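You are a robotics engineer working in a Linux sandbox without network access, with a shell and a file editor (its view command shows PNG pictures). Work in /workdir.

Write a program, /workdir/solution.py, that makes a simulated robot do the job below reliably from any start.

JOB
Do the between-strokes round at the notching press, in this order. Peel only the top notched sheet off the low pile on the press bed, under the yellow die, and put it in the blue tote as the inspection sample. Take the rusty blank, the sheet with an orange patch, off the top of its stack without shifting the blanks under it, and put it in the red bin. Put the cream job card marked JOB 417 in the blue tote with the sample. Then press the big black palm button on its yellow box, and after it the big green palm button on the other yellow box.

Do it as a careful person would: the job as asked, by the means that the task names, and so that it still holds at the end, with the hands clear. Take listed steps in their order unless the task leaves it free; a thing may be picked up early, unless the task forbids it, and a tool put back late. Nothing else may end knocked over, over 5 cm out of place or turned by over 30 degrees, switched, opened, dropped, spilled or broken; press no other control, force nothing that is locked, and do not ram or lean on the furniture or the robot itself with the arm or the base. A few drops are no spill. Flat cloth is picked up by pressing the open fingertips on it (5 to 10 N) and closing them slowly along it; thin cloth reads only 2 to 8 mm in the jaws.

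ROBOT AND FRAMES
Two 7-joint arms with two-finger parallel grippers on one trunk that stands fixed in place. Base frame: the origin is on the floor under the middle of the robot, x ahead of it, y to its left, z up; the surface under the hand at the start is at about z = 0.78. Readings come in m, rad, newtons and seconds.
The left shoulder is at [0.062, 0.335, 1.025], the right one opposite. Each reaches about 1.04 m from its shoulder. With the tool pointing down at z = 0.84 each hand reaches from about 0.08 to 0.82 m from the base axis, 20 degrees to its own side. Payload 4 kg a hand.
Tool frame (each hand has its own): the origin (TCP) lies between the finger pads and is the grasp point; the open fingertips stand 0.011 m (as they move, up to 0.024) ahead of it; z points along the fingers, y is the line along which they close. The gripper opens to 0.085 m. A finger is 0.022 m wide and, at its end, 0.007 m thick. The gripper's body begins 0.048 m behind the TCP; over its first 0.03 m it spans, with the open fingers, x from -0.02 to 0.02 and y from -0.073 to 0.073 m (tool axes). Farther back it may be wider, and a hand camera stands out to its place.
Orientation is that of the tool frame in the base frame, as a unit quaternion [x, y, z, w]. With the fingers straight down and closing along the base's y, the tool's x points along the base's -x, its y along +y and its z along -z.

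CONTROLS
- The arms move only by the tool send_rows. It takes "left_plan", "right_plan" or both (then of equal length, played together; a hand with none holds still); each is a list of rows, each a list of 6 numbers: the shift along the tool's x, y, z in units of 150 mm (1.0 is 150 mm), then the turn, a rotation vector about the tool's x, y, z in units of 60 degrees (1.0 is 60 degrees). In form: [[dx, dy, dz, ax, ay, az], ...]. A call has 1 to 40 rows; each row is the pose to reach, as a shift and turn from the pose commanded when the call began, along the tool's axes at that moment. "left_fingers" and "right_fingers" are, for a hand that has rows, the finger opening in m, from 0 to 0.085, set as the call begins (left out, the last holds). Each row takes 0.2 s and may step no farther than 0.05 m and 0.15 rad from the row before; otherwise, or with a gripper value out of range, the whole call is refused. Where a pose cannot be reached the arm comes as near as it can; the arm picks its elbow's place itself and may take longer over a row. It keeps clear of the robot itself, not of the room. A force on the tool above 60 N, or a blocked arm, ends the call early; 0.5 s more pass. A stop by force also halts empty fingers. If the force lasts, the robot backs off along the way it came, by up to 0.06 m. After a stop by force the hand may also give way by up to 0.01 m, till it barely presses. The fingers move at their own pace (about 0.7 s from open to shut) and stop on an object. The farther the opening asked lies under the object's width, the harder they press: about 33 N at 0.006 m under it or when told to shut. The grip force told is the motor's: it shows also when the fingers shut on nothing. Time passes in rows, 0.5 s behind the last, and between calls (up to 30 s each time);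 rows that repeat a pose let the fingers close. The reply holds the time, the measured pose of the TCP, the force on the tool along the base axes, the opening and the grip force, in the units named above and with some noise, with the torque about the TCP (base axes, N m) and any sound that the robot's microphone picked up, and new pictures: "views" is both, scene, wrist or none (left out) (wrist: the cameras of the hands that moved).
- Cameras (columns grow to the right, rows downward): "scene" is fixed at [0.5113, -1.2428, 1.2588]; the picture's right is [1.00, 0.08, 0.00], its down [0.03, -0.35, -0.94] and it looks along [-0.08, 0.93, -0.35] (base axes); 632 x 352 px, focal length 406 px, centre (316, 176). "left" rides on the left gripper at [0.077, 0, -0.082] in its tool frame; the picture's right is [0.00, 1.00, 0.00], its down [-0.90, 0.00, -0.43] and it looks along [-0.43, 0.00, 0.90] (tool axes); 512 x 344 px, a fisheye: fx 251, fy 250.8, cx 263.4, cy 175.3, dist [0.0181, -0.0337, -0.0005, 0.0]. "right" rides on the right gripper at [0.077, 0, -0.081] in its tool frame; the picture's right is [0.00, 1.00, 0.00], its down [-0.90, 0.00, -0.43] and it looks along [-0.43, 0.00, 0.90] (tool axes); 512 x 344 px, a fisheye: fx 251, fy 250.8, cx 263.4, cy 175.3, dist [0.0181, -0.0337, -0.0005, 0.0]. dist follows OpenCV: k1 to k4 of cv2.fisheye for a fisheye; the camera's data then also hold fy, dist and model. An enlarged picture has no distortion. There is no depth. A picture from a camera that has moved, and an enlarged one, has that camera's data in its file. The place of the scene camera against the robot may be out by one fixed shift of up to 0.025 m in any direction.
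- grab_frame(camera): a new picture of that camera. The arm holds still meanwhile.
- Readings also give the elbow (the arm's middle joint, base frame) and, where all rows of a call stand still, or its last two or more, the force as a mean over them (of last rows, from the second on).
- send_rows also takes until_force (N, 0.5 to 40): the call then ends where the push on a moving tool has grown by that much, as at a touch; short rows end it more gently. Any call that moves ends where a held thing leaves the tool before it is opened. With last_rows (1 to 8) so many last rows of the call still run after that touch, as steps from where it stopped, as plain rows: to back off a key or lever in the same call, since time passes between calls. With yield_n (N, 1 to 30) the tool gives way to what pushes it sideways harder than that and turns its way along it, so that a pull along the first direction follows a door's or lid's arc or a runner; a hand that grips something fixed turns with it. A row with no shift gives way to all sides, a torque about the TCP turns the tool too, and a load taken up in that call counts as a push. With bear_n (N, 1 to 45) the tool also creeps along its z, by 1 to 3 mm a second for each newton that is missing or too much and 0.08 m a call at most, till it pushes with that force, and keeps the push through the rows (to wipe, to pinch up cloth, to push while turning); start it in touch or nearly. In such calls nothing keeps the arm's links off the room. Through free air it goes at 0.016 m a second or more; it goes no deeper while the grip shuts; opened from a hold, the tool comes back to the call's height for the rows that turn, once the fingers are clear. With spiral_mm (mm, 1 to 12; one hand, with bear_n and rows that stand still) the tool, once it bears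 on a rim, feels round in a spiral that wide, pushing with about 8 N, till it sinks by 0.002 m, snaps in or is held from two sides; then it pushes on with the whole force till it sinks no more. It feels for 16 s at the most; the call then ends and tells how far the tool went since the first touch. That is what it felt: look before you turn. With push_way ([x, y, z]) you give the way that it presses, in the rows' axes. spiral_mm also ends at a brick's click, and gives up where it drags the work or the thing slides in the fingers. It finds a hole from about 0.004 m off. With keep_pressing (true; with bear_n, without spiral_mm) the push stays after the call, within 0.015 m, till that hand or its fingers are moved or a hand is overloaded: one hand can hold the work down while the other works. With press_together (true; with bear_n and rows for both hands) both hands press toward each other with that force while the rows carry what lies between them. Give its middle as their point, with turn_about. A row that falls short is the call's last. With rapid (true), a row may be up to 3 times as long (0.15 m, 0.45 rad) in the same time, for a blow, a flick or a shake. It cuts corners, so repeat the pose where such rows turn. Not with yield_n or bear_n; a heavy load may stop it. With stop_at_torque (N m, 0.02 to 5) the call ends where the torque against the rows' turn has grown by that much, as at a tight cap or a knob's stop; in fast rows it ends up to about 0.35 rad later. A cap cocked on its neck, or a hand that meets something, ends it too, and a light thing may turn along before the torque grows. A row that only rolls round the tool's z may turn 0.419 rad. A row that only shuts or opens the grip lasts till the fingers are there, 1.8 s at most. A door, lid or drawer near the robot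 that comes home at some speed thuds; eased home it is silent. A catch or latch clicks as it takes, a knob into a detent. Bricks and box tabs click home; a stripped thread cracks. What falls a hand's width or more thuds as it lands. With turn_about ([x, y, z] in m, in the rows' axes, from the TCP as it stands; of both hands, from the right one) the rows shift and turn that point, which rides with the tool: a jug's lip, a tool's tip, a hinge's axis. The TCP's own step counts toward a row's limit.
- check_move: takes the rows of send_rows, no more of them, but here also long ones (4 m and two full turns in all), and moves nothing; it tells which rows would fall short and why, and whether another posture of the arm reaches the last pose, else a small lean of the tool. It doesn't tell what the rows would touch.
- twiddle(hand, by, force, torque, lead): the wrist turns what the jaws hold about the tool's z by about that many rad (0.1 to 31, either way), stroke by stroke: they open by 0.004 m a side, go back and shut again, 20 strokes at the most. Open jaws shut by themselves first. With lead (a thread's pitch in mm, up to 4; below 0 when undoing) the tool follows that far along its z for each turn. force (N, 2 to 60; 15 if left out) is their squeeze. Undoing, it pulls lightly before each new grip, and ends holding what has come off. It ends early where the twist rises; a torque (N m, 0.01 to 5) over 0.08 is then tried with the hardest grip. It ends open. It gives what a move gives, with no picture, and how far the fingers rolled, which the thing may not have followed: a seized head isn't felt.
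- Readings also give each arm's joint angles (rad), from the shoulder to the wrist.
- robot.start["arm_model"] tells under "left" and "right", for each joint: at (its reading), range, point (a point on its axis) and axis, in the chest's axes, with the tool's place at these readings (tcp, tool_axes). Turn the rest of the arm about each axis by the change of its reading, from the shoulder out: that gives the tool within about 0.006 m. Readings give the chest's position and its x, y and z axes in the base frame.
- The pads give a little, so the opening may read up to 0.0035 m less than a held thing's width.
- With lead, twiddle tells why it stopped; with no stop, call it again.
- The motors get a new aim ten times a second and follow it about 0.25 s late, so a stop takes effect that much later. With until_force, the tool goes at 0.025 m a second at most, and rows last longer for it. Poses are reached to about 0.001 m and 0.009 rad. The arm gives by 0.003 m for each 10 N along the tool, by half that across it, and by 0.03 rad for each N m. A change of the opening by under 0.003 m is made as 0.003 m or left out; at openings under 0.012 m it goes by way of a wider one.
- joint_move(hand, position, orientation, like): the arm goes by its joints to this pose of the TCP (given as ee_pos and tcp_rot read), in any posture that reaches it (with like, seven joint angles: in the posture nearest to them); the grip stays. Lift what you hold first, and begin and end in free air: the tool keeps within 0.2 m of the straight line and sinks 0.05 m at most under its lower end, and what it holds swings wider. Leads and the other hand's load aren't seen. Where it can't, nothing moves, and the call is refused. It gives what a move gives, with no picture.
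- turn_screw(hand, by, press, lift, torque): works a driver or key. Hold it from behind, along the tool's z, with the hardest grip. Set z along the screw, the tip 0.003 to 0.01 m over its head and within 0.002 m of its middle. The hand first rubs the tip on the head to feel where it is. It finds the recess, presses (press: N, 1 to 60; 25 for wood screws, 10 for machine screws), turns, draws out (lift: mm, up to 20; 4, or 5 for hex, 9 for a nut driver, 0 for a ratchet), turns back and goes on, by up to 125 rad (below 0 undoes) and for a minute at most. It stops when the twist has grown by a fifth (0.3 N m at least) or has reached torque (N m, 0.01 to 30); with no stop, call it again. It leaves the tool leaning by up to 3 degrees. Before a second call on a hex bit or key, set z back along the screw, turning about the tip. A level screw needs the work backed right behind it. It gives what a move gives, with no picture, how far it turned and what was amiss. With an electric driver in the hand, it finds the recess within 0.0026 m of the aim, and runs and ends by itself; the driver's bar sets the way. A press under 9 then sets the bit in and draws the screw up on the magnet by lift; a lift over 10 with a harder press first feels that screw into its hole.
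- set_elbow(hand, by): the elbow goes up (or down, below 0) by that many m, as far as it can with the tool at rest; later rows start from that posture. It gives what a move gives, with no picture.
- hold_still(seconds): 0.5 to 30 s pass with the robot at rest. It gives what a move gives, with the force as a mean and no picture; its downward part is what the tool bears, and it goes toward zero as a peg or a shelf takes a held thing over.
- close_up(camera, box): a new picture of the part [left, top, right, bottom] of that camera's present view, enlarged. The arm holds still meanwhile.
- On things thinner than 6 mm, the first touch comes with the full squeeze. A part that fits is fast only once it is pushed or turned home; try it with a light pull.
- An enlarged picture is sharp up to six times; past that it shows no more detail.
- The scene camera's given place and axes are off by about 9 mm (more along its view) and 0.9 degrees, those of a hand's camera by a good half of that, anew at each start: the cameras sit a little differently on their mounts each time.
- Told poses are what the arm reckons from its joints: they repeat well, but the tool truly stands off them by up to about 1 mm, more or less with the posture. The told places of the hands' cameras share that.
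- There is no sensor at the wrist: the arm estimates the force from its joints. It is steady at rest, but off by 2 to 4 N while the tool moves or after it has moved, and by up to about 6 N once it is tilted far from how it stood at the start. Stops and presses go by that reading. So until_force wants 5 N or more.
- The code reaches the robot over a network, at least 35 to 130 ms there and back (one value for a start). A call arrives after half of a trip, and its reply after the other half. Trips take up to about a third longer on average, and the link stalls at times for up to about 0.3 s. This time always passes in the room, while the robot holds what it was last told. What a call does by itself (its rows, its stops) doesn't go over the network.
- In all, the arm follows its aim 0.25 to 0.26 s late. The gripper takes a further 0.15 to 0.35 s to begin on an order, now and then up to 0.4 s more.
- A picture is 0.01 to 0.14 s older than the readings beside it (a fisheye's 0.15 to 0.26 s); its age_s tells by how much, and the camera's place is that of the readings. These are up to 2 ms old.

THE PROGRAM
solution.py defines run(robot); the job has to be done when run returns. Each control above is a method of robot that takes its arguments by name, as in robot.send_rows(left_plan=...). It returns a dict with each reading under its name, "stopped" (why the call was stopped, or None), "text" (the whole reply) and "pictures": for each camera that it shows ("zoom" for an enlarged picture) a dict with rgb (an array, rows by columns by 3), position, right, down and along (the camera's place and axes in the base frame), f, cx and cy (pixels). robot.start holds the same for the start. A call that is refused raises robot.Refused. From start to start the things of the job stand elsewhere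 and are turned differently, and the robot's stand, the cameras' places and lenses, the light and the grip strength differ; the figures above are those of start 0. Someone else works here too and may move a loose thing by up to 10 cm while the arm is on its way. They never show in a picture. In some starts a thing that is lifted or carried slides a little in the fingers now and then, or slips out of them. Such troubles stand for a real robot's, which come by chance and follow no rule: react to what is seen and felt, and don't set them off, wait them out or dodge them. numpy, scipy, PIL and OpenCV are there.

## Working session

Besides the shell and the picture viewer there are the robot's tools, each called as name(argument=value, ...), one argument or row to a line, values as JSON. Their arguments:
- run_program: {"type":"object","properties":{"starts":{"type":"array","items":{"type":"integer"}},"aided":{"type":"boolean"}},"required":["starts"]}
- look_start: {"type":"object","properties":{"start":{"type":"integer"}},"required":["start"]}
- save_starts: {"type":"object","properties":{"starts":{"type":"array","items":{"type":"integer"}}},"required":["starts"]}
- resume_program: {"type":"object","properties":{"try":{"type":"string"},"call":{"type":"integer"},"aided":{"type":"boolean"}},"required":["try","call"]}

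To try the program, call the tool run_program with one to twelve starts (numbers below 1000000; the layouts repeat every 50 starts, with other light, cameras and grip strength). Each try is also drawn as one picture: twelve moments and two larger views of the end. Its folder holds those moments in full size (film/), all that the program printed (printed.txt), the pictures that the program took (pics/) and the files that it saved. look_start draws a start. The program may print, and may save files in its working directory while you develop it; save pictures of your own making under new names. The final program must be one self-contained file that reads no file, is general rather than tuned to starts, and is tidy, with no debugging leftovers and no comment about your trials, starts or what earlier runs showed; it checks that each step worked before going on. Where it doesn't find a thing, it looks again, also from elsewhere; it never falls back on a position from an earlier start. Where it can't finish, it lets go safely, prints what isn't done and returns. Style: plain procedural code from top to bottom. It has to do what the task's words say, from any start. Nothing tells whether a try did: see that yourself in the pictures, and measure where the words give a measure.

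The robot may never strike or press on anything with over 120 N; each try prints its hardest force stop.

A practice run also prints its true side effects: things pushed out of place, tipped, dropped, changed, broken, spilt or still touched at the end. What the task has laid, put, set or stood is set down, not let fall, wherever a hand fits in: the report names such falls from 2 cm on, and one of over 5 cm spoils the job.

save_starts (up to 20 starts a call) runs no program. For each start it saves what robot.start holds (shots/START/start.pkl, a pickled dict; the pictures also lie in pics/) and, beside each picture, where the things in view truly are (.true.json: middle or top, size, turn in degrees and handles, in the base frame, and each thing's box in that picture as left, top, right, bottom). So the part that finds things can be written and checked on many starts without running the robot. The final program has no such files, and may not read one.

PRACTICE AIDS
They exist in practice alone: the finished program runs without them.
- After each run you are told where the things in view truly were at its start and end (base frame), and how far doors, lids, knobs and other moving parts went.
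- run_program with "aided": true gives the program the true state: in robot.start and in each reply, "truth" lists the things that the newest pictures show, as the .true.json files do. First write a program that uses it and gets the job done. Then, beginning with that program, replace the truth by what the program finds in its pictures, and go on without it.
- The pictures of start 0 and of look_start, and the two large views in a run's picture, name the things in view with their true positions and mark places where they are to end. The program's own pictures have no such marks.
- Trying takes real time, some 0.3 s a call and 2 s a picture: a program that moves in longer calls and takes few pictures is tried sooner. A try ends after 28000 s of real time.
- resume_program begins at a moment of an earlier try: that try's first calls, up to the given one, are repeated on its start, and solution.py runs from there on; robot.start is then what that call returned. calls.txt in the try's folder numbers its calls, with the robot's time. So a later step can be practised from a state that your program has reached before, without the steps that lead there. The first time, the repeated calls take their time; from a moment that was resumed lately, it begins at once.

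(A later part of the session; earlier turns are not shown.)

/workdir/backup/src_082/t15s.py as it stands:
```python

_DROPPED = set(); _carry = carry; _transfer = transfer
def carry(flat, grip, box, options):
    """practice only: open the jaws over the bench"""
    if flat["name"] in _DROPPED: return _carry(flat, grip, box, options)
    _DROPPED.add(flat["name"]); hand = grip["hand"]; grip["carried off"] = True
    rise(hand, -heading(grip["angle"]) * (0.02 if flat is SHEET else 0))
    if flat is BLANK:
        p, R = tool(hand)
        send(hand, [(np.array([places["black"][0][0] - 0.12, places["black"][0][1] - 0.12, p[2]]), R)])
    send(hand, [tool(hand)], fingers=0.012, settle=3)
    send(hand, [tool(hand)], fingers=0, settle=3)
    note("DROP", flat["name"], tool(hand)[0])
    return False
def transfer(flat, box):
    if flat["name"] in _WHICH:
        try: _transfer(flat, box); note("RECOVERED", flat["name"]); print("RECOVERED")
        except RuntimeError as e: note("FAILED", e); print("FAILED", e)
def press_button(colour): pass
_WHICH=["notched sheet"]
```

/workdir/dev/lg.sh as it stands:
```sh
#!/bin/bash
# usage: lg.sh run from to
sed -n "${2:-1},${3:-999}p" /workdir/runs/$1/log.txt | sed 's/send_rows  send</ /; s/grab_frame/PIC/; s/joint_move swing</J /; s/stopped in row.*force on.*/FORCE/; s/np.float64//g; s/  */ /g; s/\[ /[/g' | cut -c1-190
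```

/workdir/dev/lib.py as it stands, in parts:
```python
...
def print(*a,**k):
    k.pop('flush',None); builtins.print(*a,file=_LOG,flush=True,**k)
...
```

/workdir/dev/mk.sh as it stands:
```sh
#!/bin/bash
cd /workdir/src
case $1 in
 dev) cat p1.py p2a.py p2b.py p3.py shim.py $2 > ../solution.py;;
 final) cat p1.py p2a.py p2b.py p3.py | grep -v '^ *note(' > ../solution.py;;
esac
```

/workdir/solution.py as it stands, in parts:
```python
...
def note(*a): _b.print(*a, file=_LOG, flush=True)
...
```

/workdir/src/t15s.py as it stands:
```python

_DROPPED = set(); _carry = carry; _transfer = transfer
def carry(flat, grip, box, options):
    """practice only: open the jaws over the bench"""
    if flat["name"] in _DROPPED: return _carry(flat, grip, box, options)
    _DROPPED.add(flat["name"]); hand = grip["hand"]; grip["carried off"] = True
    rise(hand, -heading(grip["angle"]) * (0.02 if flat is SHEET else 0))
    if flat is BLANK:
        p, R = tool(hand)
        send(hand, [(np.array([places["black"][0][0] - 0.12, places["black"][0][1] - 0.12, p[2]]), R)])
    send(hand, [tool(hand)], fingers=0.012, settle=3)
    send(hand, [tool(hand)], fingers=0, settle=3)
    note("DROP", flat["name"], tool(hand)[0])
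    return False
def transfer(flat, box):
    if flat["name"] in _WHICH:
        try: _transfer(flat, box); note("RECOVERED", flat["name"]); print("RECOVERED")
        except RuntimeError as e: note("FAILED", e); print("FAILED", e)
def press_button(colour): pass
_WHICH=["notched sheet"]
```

run_program(
  starts=[183,187,166],
  aided=true,
)

```text
start 183: the program ran to its end; ended at 412 s after 149 calls; force stops 0; side effects: blank stained was dropped, not set down; rusty blank was let fall 23 cm into its place; picture: runs/085_start183/film.png
truly, at the start (base frame, m): notched sheet middle [0.819, -0.103, 0.787], turned -77.0 degrees; dispatch tote middle [0.34, -0.269, 0.84], turned -90.0 degrees; rusty blank middle [0.702, 0.334, 0.88], turned -90.0 degrees; reject bin middle [0.316, 0.37, 0.842], turned 59.0 degrees; job card middle [0.3, 0.061, 0.811], turned -90.0 degrees; black palm button middle [0.535, 0.08, 0.849], slid to -0.0 (shut 0.0, open 0.006); green palm button middle [0.535, -0.3, 0.849], slid to -0.0 (shut 0.0, open 0.006); counter reset button middle [0.515, 0.255, 0.852], slid to -0.0 (shut 0.0, open 0.005); mode selector middle [0.53, 0.35, 0.854], turned to 0.0 degrees (shut 0.0, open 60.0); sanding block middle [0.3, 0.061, 0.795], turned -90.0 degrees; stop button middle [0.52, 0.415, 0.852], slid to -0.0 (shut 0.0, open 0.005); steel blank middle [0.702, 0.334, 0.879], turned -91.0 degrees; steel blank middle [0.702, 0.335, 0.876], turned -91.0 degrees; strapped blank bundle middle [0.703, 0.336, 0.859], turned -92.0 degrees; start button middle [0.52, 0.465, 0.852], slid to -0.0 (shut 0.0, open 0.005); strapped blank bundle middle [0.703, 0.336, 0.828], turned -92.0 degrees
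truly, at the end (base frame, m): notched sheet middle [0.819, -0.103, 0.787], turned -77.0 degrees; dispatch tote middle [0.34, -0.269, 0.84], turned -90.0 degrees; rusty blank middle [0.441, -0.072, 0.838], turned -78.0 degrees; reject bin middle [0.316, 0.37, 0.842], turned 59.0 degrees; job card middle [0.3, 0.061, 0.811], turned -90.0 degrees; black palm button middle [0.535, 0.08, 0.849], slid to -0.0 (shut 0.0, open 0.006); green palm button middle [0.535, -0.3, 0.849], slid to -0.0 (shut 0.0, open 0.006); big spanner middle [0.255, 0.774, 0.785], turned -88.0 degrees; marker pen middle [0.35, 0.75, 0.789], turned -82.0 degrees; emergency stop knob middle [0.535, 0.53, 0.869], slid to 0.0 (shut 0.0, open 0.008)
truly, parts that move: black palm button slides from 0 (shut) to 6 (open) mm: -0 at the start, -0 to -0 on the way, -0 at the end; green palm button slides from 0 (shut) to 6 (open) mm: -0 at the start, -0 to -0 on the way, -0 at the end; counter reset button slides from 0 (shut) to 5 (open) mm: -0 at the start, -0 to -0 on the way, -0 at the end; mode selector turns from 0 (shut) to 60 (open) degrees: 0 at the start, 0 to 0 on the way, 0 at the end; stop button slides from 0 (shut) to 5 (open) mm: -0 at the start, -0 to -0 on the way, -0 at the end; start button slides from 0 (shut) to 5 (open) mm: -0 at the start, -0 to -0 on the way, -0 at the end; emergency stop knob slides from 0 (shut) to 8 (open) mm: 0 at the start, 0 to 0 on the way, 0 at the end; mains isolator turns from 0 (shut) to 90 (open) degrees: 90 at the start, 90 to 90 on the way, 90 at the end
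FAILED the rusty blank was not found
The round is done.

start 187: the program ran to its end; ended at 524 s after 193 calls; force stops 0; side effects: none; picture: runs/085_start187/film.png
truly, at the start (base frame, m): notched sheet middle [0.819, -0.153, 0.787], turned -77.0 degrees; dispatch tote middle [0.36, -0.458, 0.84], turned -147.0 degrees; rusty blank middle [0.702, 0.284, 0.88], turned -90.0 degrees; reject bin middle [0.338, 0.315, 0.842], turned -98.0 degrees; job card middle [0.3, 0.013, 0.811], turned -90.0 degrees; black palm button middle [0.535, 0.03, 0.849], slid to -0.0 (shut 0.0, open 0.006); green palm button middle [0.535, -0.35, 0.849], slid to -0.0 (shut 0.0, open 0.006); counter reset button middle [0.515, 0.205, 0.852], slid to -0.0 (shut 0.0, open 0.005); mode selector middle [0.53, 0.3, 0.854], turned to 0.0 degrees (shut 0.0, open 60.0); stop button middle [0.52, 0.365, 0.852], slid to -0.0 (shut 0.0, open 0.005)
truly, at the end (base frame, m): notched sheet middle [0.819, -0.153, 0.787], turned -77.0 degrees; dispatch tote middle [0.36, -0.458, 0.84], turned -147.0 degrees; rusty blank middle [0.345, 0.308, 0.784], turned -8.0 degrees; reject bin middle [0.338, 0.315, 0.843], turned -98.0 degrees; job card middle [0.3, 0.013, 0.811], turned -90.0 degrees; black palm button middle [0.535, 0.03, 0.849], slid to -0.0 (shut 0.0, open 0.006); green palm button middle [0.535, -0.35, 0.849], slid to -0.0 (shut 0.0, open 0.006); mode selector middle [0.53, 0.3, 0.854], turned to 0.0 degrees (shut 0.0, open 60.0); stop button middle [0.52, 0.365, 0.852], slid to -0.0 (shut 0.0, open 0.005); counter reset button middle [0.515, 0.205, 0.852], slid to -0.0 (shut 0.0, open 0.005); start button middle [0.52, 0.415, 0.852], slid to -0.0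 (shut 0.0, open 0.005); emergency stop knob middle [0.535, 0.48, 0.869], slid to 0.0 (shut 0.0, open 0.008); mains isolator middle [0.43, -0.83, 0.863], turned to 90.0 degrees (shut 0.0, open 90.0); steel blank middle [0.7, 0.284, 0.879], turned -91.0 degrees; steel blank middle [0.7, 0.284, 0.879], turned -91.0 degrees; steel blank middle [0.7, 0.284, 0.878], turned -91.0 degrees
truly, parts that move: black palm button slides from 0 (shut) to 6 (open) mm: -0 at the start, -0 to -0 on the way, -0 at the end; green palm button slides from 0 (shut) to 6 (open) mm: -0 at the start, -0 to -0 on the way, -0 at the end; counter reset button slides from 0 (shut) to 5 (open) mm: -0 at the start, -0 to -0 on the way, -0 at the end; mode selector turns from 0 (shut) to 60 (open) degrees: 0 at the start, 0 to 0 on the way, 0 at the end; stop button slides from 0 (shut) to 5 (open) mm: -0 at the start, -0 to -0 on the way, -0 at the end; start button slides from 0 (shut) to 5 (open) mm: -0 at the start, -0 to -0 on the way, -0 at the end; emergency stop knob slides from 0 (shut) to 8 (open) mm: 0 at the start, 0 to 0 on the way, 0 at the end; mains isolator turns from 0 (shut) to 90 (open) degrees: 90 at the start, 90 to 90 on the way, 90 at the end
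RECOVERED
The round is done.

start 166: the program ran to its end; ended at 530 s after 204 calls; force stops 0; side effects: none; picture: runs/085_start166/film.png
truly, at the start (base frame, m): notched sheet middle [0.819, -0.153, 0.787], turned -77.0 degrees; dispatch tote middle [0.301, -0.246, 0.84], turned -88.0 degrees; rusty blank middle [0.702, 0.284, 0.88], turned -90.0 degrees; reject bin middle [0.339, 0.317, 0.842], turned -9.0 degrees; job card middle [0.3, 0.0, 0.811], turned -90.0 degrees; black palm button middle [0.535, 0.03, 0.849], slid to -0.0 (shut 0.0, open 0.006); green palm button middle [0.535, -0.35, 0.849], slid to -0.0 (shut 0.0, open 0.006); counter reset button middle [0.515, 0.205, 0.852], slid to -0.0 (shut 0.0, open 0.005); mode selector middle [0.53, 0.3, 0.854], turned to 0.0 degrees (shut 0.0, open 60.0); stop button middle [0.52, 0.365, 0.852], slid to -0.0 (shut 0.0, open 0.005); sanding block middle [0.3, 0.0, 0.795], turned -90.0 degrees; steel blank middle [0.702, 0.284, 0.879], turned -91.0 degrees; steel blank middle [0.702, 0.284, 0.879], turned -91.0 degrees; start button middle [0.52, 0.415, 0.852], slid to -0.0 (shut 0.0, open 0.005); steel blank middle [0.702, 0.284, 0.878], turned -91.0 degrees; steel blank middle [0.703, 0.284, 0.877], turned -91.0 degrees
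truly, at the end (base frame, m): notched sheet middle [0.819, -0.153, 0.787], turned -77.0 degrees; dispatch tote middle [0.3, -0.247, 0.84], turned -88.0 degrees; rusty blank middle [0.336, 0.324, 0.784], turned 80.0 degrees; reject bin middle [0.339, 0.317, 0.843], turned -9.0 degrees; job card middle [0.3, 0.0, 0.811], turned -90.0 degrees; black palm button middle [0.535, 0.03, 0.849], slid to -0.0 (shut 0.0, open 0.006); green palm button middle [0.535, -0.35, 0.849], slid to -0.0 (shut 0.0, open 0.006); stop button middle [0.52, 0.365, 0.852], slid to -0.0 (shut 0.0, open 0.005); start button middle [0.52, 0.415, 0.852], slid to -0.0 (shut 0.0, open 0.005); mode selector middle [0.53, 0.3, 0.854], turned to 0.0 degrees (shut 0.0, open 60.0); emergency stop knob middle [0.535, 0.48, 0.869], slid to 0.0 (shut 0.0, open 0.008); counter reset button middle [0.515, 0.205, 0.852], slid to -0.0 (shut 0.0, open 0.005); mains isolator middle [0.43, -0.83, 0.863], turned to 90.0 degrees (shut 0.0, open 90.0)
truly, parts that move: black palm button slides from 0 (shut) to 6 (open) mm: -0 at the start, -0 to -0 on the way, -0 at the end; green palm button slides from 0 (shut) to 6 (open) mm: -0 at the start, -0 to -0 on the way, -0 at the end; counter reset button slides from 0 (shut) to 5 (open) mm: -0 at the start, -0 to -0 on the way, -0 at the end; mode selector turns from 0 (shut) to 60 (open) degrees: 0 at the start, 0 to 0 on the way, 0 at the end; stop button slides from 0 (shut) to 5 (open) mm: -0 at the start, -0 to -0 on the way, -0 at the end; start button slides from 0 (shut) to 5 (open) mm: -0 at the start, -0 to -0 on the way, -0 at the end; emergency stop knob slides from 0 (shut) to 8 (open) mm: 0 at the start, 0 to 0 on the way, 0 at the end; mains isolator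 turns from 0 (shut) to 90 (open) degrees: 90 at the start, 90 to 90 on the way, 90 at the end
RECOVERED
The round is done.
```

```bash
cd /workdir; dev/lg.sh 085_start183 | grep -A14 DROP | cut -c1-150; for s in 187 166; do dev/lg.sh 085_start$s | grep -A400 DROP | grep "pinch_up" | cut -c1-130; done; dev/mk.sh dev t15s.py
```

```text
DROP rusty blank [0.4161 -0.0406 1.1291]
 91 209.3 l joint_move joints_to<travel<find_again [0.5499 0.3348 1.1302] F [0. -1.9 0.3] w 0.0 22.3 [0.5 0.2 0.6 1.5 -0.1 1.1 0.1] 
 92 211.1 l move<find_again [0.5685 0.3325 0.9899] F [-0.5 -0.5 -0.2] w 0.0852 0.0 
 94 212.2 l PIC look<find_again<transfer [0.5686 0.3326 0.99 ] F [-0.6 -0.5 -0.3] w 0.0852 0.0 
 TRUE rusty blank [0.441, -0.072, 0.838] -78.0 tilt 76
 ERR rusty blank [232.9 405.7] -12.0
EDGES [4.9994 0.1577 6.1681 6.7184]
 ERR rusty blank [242.2 406.3] -13.0
 96 213.8 l PIC look<fetch<transfer [0.5686 0.3326 0.99 ] F [-0.5 -0.5 -0.2] w 0.0852 0.1 
STRAY [1.4836 2.2559 0.7167 4.6848]
 97 221.2 l move<rise [0.5488 0.3328 1.1304] F [-0.9 -0.8 -0.2] w 0.0852 0.0 
 98 223.5 l joint_move joints_to<look_from<search [0.5495 0.3348 1.1698] F [0.7 -2.3 -0.1] w 0.0852 0.0 [0.1 0.3 0.1 1.1 -0. 1.5 0. ] 
100 224.6 l PIC look<look_from<search [0.5496 0.3345 1.1696] F [0.8 -2.4 -0.1] w 0.0852 0.1 
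STRAY [-0.1229 5.1248 5.4628 0.623 ]
101 231.9 l joint_move joints_to<look_from<search [0.4693 0.2192 1.1703] F [1.6 0.5 -0.6] w 0.0852 0.1 [0.4 -0.1 -0. 1.6 0.2 1.1 -0.4] 
172 474.9 l move<pinch_up [0.645 -0.1273 0.8181] F [-1.7 0.5 -0.4] w 0.0358 0.1 
173 476.8 l move<pinch_up [0.6269 -0.1539 0.7897] F [-1.6 0. 0.6] w 0.0358 0.1 
175 480.1 l pinch_up<transfer [0.6278 -0.1548 0.7805] F [-3.5 1.6 9.6] w 0.0371 4.7 
176 481.7 l pinch_up<transfer [0.6289 -0.1551 0.7862] F [-1.8 1.9 15.3] w 0.0224 37.7 
177 485.7 l pinch_up<transfer [0.613 -0.1754 0.8541] F [-2.1 -0.1 -1.9] w 0.0006 31.0 
182 482.0 l move<pinch_up [0.645 -0.1091 0.8179] F [3. -2. -2.9] w 0.0352 0.0 
183 483.8 l move<pinch_up [0.6274 -0.1366 0.7909] F [2.4 -1.8 -1.3] w 0.0352 0.0 
185 487.2 l pinch_up<transfer [0.6287 -0.1374 0.7815] F [0.9 -0.5 7.6] w 0.0364 4.5 
186 489.0 l pinch_up<transfer [0.6293 -0.1379 0.7864] F [2.2 -0.9 11.2] w 0.0232 35.6 
187 493.0 l pinch_up<transfer [0.6149 -0.1589 0.8539] F [1.7 -0.6 -2.4] w 0.0008 28.4 
```

run_program(
  starts=[150,175,176,164],
  aided=true,
)

```text
start 150: the program ran to its end; ended at 390 s after 149 calls; force stops 0; side effects: none; picture: runs/086_start150/film.png
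truly, at the start (base frame, m): notched sheet middle [0.869, -0.153, 0.787], turned -77.0 degrees; dispatch tote middle [0.415, -0.668, 0.84], turned 27.0 degrees; rusty blank middle [0.752, 0.284, 0.88], turned -90.0 degrees; reject bin middle [0.361, -0.059, 0.842], turned 71.0 degrees; job card middle [0.35, -0.267, 0.811], turned -90.0 degrees; black palm button middle [0.585, 0.03, 0.849], slid to -0.0 (shut 0.0, open 0.006); green palm button middle [0.585, -0.35, 0.849], slid to -0.0 (shut 0.0, open 0.006); counter reset button middle [0.565, 0.205, 0.852], slid to -0.0 (shut 0.0, open 0.005); sanding block middle [0.35, -0.267, 0.795], turned -90.0 degrees; mode selector middle [0.58, 0.3, 0.854], turned to 0.0 degrees (shut 0.0, open 60.0)
truly, at the end (base frame, m): notched sheet middle [0.657, -0.58, 0.621], turned -152.0 degrees; dispatch tote middle [0.414, -0.67, 0.84], turned 26.0 degrees; rusty blank middle [0.752, 0.284, 0.88], turned -90.0 degrees; reject bin middle [0.361, -0.059, 0.843], turned 71.0 degrees; job card middle [0.35, -0.267, 0.811], turned -90.0 degrees; black palm button middle [0.585, 0.03, 0.849], slid to -0.0 (shut 0.0, open 0.006); green palm button middle [0.585, -0.35, 0.849], slid to -0.0 (shut 0.0, open 0.006); big spanner middle [0.305, 0.724, 0.785], turned -88.0 degrees; marker pen middle [0.4, 0.7, 0.789], turned -82.0 degrees; sanding block middle [0.35, -0.267, 0.795], turned -90.0 degrees
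truly, parts that move: black palm button slides from 0 (shut) to 6 (open) mm: -0 at the start, -0 to -0 on the way, -0 at the end; green palm button slides from 0 (shut) to 6 (open) mm: -0 at the start, -0 to -0 on the way, -0 at the end; counter reset button slides from 0 (shut) to 5 (open) mm: -0 at the start, -0 to -0 on the way, -0 at the end; mode selector turns from 0 (shut) to 60 (open) degrees: 0 at the start, 0 to 0 on the way, 0 at the end; stop button slides from 0 (shut) to 5 (open) mm: -0 at the start, -0 to -0 on the way, -0 at the end; start button slides from 0 (shut) to 5 (open) mm: -0 at the start, -0 to -0 on the way, -0 at the end; emergency stop knob slides from 0 (shut) to 8 (open) mm: 0 at the start, 0 to 0 on the way, 0 at the end; mains isolator turns from 0 (shut) to 90 (open) degrees: 90 at the start, 90 to 90 on the way, 90 at the end
FAILED the notched sheet was not found
The round is done.

start 175: the program ran to its end; ended at 244 s after 103 calls; force stops 0; side effects: job card is still touched; notched was dropped, not set down; notched sheet was let fall 27 cm into its place; picture: runs/086_start175/film.png
truly, at the start (base frame, m): notched sheet middle [0.819, -0.153, 0.787], turned -77.0 degrees; dispatch tote middle [0.34, -0.318, 0.84], turned 167.0 degrees; rusty blank middle [0.702, 0.284, 0.88], turned -90.0 degrees; reject bin middle [0.377, 0.136, 0.843], turned 24.0 degrees; job card middle [0.343, -0.09, 0.811], turned -90.0 degrees; black palm button middle [0.535, 0.03, 0.849], slid to -0.0 (shut 0.0, open 0.006); green palm button middle [0.535, -0.35, 0.849], slid to -0.0 (shut 0.0, open 0.006); counter reset button middle [0.515, 0.205, 0.852], slid to -0.0 (shut 0.0, open 0.005); mode selector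 middle [0.53, 0.3, 0.854], turned to 0.0 degrees (shut 0.0, open 60.0)
truly, at the end (base frame, m): notched sheet middle [0.449, -0.125, 0.78], turned -63.0 degrees; dispatch tote middle [0.34, -0.319, 0.84], turned 167.0 degrees; rusty blank middle [0.702, 0.284, 0.88], turned -90.0 degrees; reject bin middle [0.377, 0.136, 0.843], turned 24.0 degrees; black palm button middle [0.535, 0.03, 0.849], slid to -0.0 (shut 0.0, open 0.006); green palm button middle [0.535, -0.35, 0.849], slid to -0.0 (shut 0.0, open 0.006); sanding block middle [0.319, -0.089, 0.795], turned -88.0 degrees; mains isolator middle [0.43, -0.83, 0.863], turned to 90.0 degrees (shut 0.0, open 90.0); counter reset button middle [0.515, 0.205, 0.852], slid to -0.0 (shut 0.0, open 0.005)
truly, parts that move: black palm button slides from 0 (shut) to 6 (open) mm: -0 at the start, -0 to -0 on the way, -0 at the end; green palm button slides from 0 (shut) to 6 (open) mm: -0 at the start, -0 to -0 on the way, -0 at the end; counter reset button slides from 0 (shut) to 5 (open) mm: -0 at the start, -0 to -0 on the way, -0 at the end; mode selector turns from 0 (shut) to 60 (open) degrees: 0 at the start, 0 to 0 on the way, 0 at the end; stop button slides from 0 (shut) to 5 (open) mm: -0 at the start, -0 to -0 on the way, -0 at the end; start button slides from 0 (shut) to 5 (open) mm: -0 at the start, -0 to -0 on the way, -0 at the end; emergency stop knob slides from 0 (shut) to 8 (open) mm: 0 at the start, 0 to 0 on the way, 0 at the end; mains isolator turns from 0 (shut) to 90 (open) degrees: 90 at the start, 90 to 90 on the way, 90 at the end
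FAILED the fallen notched sheet cannot be slid to the bench's edge
The round is done.

start 176: the program ran to its end; ended at 365 s after 140 calls; force stops 0; side effects: none; picture: runs/086_start176/film.png
truly, at the start (base frame, m): notched sheet middle [0.819, -0.153, 0.787], turned -77.0 degrees; dispatch tote middle [0.368, -0.332, 0.84], turned 97.0 degrees; rusty blank middle [0.702, 0.284, 0.88], turned -90.0 degrees; reject bin middle [0.368, 0.278, 0.842], turned 7.0 degrees; job card middle [0.3, -0.011, 0.811], turned -90.0 degrees; black palm button middle [0.535, 0.03, 0.849], slid to -0.0 (shut 0.0, open 0.006); green palm button middle [0.535, -0.35, 0.849], slid to -0.0 (shut 0.0, open 0.006); counter reset button middle [0.515, 0.205, 0.852], slid to -0.0 (shut 0.0, open 0.005); mode selector middle [0.53, 0.3, 0.854], turned to 0.0 degrees (shut 0.0, open 60.0); stop button middle [0.52, 0.365, 0.852], slid to -0.0 (shut 0.0, open 0.005); sanding block middle [0.3, -0.011, 0.795], turned -90.0 degrees; steel blank middle [0.702, 0.284, 0.879], turned -91.0 degrees; steel blank middle [0.702, 0.284, 0.879], turned -91.0 degrees; steel blank middle [0.702, 0.284, 0.878], turned -91.0 degrees; steel blank middle [0.703, 0.284, 0.877], turned -91.0 degrees; steel blank middle [0.701, 0.285, 0.875], turned -92.0 degrees
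truly, at the end (base frame, m): notched sheet middle [0.375, -0.295, 0.784], turned -85.0 degrees; dispatch tote middle [0.367, -0.332, 0.84], turned 98.0 degrees; rusty blank middle [0.702, 0.284, 0.88], turned -90.0 degrees; reject bin middle [0.368, 0.278, 0.842], turned 7.0 degrees; job card middle [0.3, -0.011, 0.811], turned -90.0 degrees; black palm button middle [0.535, 0.03, 0.849], slid to -0.0 (shut 0.0, open 0.006); green palm button middle [0.535, -0.35, 0.849], slid to -0.0 (shut 0.0, open 0.006); big spanner middle [0.255, 0.724, 0.785], turned -88.0 degrees; marker pen middle [0.35, 0.7, 0.789], turned -82.0 degrees
truly, parts that move: black palm button slides from 0 (shut) to 6 (open) mm: -0 at the start, -0 to -0 on the way, -0 at the end; green palm button slides from 0 (shut) to 6 (open) mm: -0 at the start, -0 to -0 on the way, -0 at the end; counter reset button slides from 0 (shut) to 5 (open) mm: -0 at the start, -0 to -0 on the way, -0 at the end; mode selector turns from 0 (shut) to 60 (open) degrees: 0 at the start, 0 to 0 on the way, 0 at the end; stop button slides from 0 (shut) to 5 (open) mm: -0 at the start, -0 to -0 on the way, -0 at the end; start button slides from 0 (shut) to 5 (open) mm: -0 at the start, -0 to -0 on the way, -0 at the end; emergency stop knob slides from 0 (shut) to 8 (open) mm: 0 at the start, 0 to 0 on the way, 0 at the end; mains isolator turns from 0 (shut) to 90 (open) degrees: 90 at the start, 90 to 90 on the way, 90 at the end
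RECOVERED
The round is done.

start 164: the program ran to its end; ended at 570 s after 221 calls; force stops 0; side effects: none; picture: runs/086_start164/film.png
truly, at the start (base frame, m): notched sheet middle [0.819, -0.203, 0.787], turned -77.0 degrees; dispatch tote middle [0.312, -0.53, 0.84], turned 85.0 degrees; rusty blank middle [0.702, 0.234, 0.88], turned -90.0 degrees; reject bin middle [0.308, 0.053, 0.843], turned 152.0 degrees; job card middle [0.3, -0.212, 0.811], turned -90.0 degrees; black palm button middle [0.535, -0.02, 0.849], slid to -0.0 (shut 0.0, open 0.006); green palm button middle [0.535, -0.4, 0.849], slid to -0.0 (shut 0.0, open 0.006); counter reset button middle [0.515, 0.155, 0.852], slid to -0.0 (shut 0.0, open 0.005); sanding block middle [0.3, -0.212, 0.795], turned -90.0 degrees; mode selector middle [0.53, 0.25, 0.854], turned to 0.0 degrees (shut 0.0, open 60.0); steel blank middle [0.702, 0.234, 0.879], turned -91.0 degrees; stop button middle [0.52, 0.315, 0.852], slid to -0.0 (shut 0.0, open 0.005); steel blank middle [0.702, 0.234, 0.878], turned -91.0 degrees; steel blank middle [0.701, 0.235, 0.875], turned -92.0 degrees; steel blank middle [0.702, 0.235, 0.876], turned -91.0 degrees
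truly, at the end (base frame, m): 
truly, parts that move: black palm button slides from 0 (shut) to 6 (open) mm: -0 at the start, -0 to -0 on the way, -0 at the end; green palm button slides from 0 (shut) to 6 (open) mm: -0 at the start, -0 to -0 on the way, -0 at the end; counter reset button slides from 0 (shut) to 5 (open) mm: -0 at the start, -0 to -0 on the way, -0 at the end; mode selector turns from 0 (shut) to 60 (open) degrees: 0 at the start, 0 to 0 on the way, 0 at the end; stop button slides from 0 (shut) to 5 (open) mm: -0 at the start, -0 to -0 on the way, -0 at the end; start button slides from 0 (shut) to 5 (open) mm: -0 at the start, -0 to -0 on the way, -0 at the end; emergency stop knob slides from 0 (shut) to 8 (open) mm: 0 at the start, 0 to 0 on the way, 0 at the end; shank nut turns from 0 (shut) to 360 (open) degrees: 0 at the start, 0 to 0 on the way, 0 at the end
RECOVERED
The round is done.
```

```bash
cd /workdir; cp -r src backup/src_086; dev/mk.sh final; cp solution.py backup/final_086.py; awk 'length>120 {print FILENAME": "FNR}' solution.py; grep -c "_sys\|note(\|truth\|open(" solution.py; python -m py_compile solution.py; python -m pyflakes solution.py 2>&1 | head; wc -l solution.py; python - <<'E'
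import ast,re
s=open('/workdir/solution.py').read(); t=ast.parse(s)
names=[n.name for n in t.body if isinstance(n,ast.FunctionDef)]+[x.id for n in t.body if isinstance(n,ast.Assign) for tt in n.targets for x in ast.walk(tt) if isinstance(x,ast.Name)]
print([n for n in names if len(re.findall(r'\b'+n+r'\b',s))<2])
for f in [n for n in t.body if isinstance(n,ast.FunctionDef)]:
    st={x.id for x in ast.walk(f) if isinstance(x,ast.Name) and isinstance(x.ctx,ast.Store)}|{a.arg for a in f.args.args}
    ld={x.id for x in ast.walk(f) if isinstance(x,ast.Name) and isinstance(x.ctx,ast.Load)}
    u=st-ld-{'_'}
    if u: print(f.name,u)
E
grep -n "#" solution.py | grep -v -- "-----" | cut -c1-150
```

```text
0
python3.13: No module named pyflakes
1420 solution.py
[]
23:BENCH_EDGE = 0.081  # the far one, along x from the black palm button
26:# The flat things. top: the height where it lies. edges: the headings to come from.
27:# standoff, lean, spread: the hand's distance from the edge, pitch and opening as it looks and slides.
28:# spot, press, slide, lag: where and how hard the fingertips bear, how far they draw it, and how far it lags.
29:# leeway: how far it may then lie to one side.
30:# depth, pitches, preload: reach of the pads over the edge, their slopes, their first push.
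31:# hold: their reach as it is carried.
32:# thickest: the most that one alone reads in the jaws. least: the poorest fit that counts as found.
43:# The boxes: outer size at the top and at the foot, corner radius, and inner mouth and floor.
53:# Fixed furniture to keep off, as x and y spans from the black palm button and a z span.
55:    ((-0.05, 0.05), (0.14, 0.50), (BENCH, 0.84)),    # control box
56:    ((-0.032, -0.008), (0.163, 0.187), (0.84, 0.857)),  # reset button
57:    ((-0.023, 0.013), (0.252, 0.288), (0.84, 0.871)),  # mode selector
58:    ((-0.03, 0.0), (0.32, 0.40), (0.84, 0.857)),     # stop and start buttons
59:    ((-0.025, 0.025), (0.425, 0.475), (0.84, 0.885)),  # emergency stop
60:    ((-0.15, -0.06), (-0.91, -0.81), (BENCH, 0.88)),  # mains isolator
61:    ((0.331, 0.8), (-0.45, 0.05), (0.877, 1.7)),     # die and ram
62:    ((0.22, 0.8), (-0.7, -0.35), (1.2, 2.0)),        # flywheel
63:    ((-0.05, 0.09), (0.8, 0.96), (BENCH, 1.05)),     # bottle
65:# The robot's own arm columns and mast, in the base frame.
69:# Where a hand looks over the bench from: x, y to its own side, z, heading and pitch.
74:state = {}   # the robot, its last reply and the hand cameras' mounts
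75:places = {}  # name -> (position, heading of the long side) as last seen
305:    if empty and "left the tool" in (stopped or ""):  # what had slipped still leant on the fingers
693:    # The lower sheets fan out towards the robot, so the top one lies at the far end of the pile's outline.
783:        # If it was carried off, an edge no farther out than the foot of its pile belongs to another sheet.
1054:    # The upper fingertip holds the flat down, or the closing jaws would squirt it away.
1061:        # Tilted slowly, the card would push its light block along.
1068:        if "left the tool" in stopped and opening(hand) > flat["thickest"]:  # it has only shifted in the jaws
```

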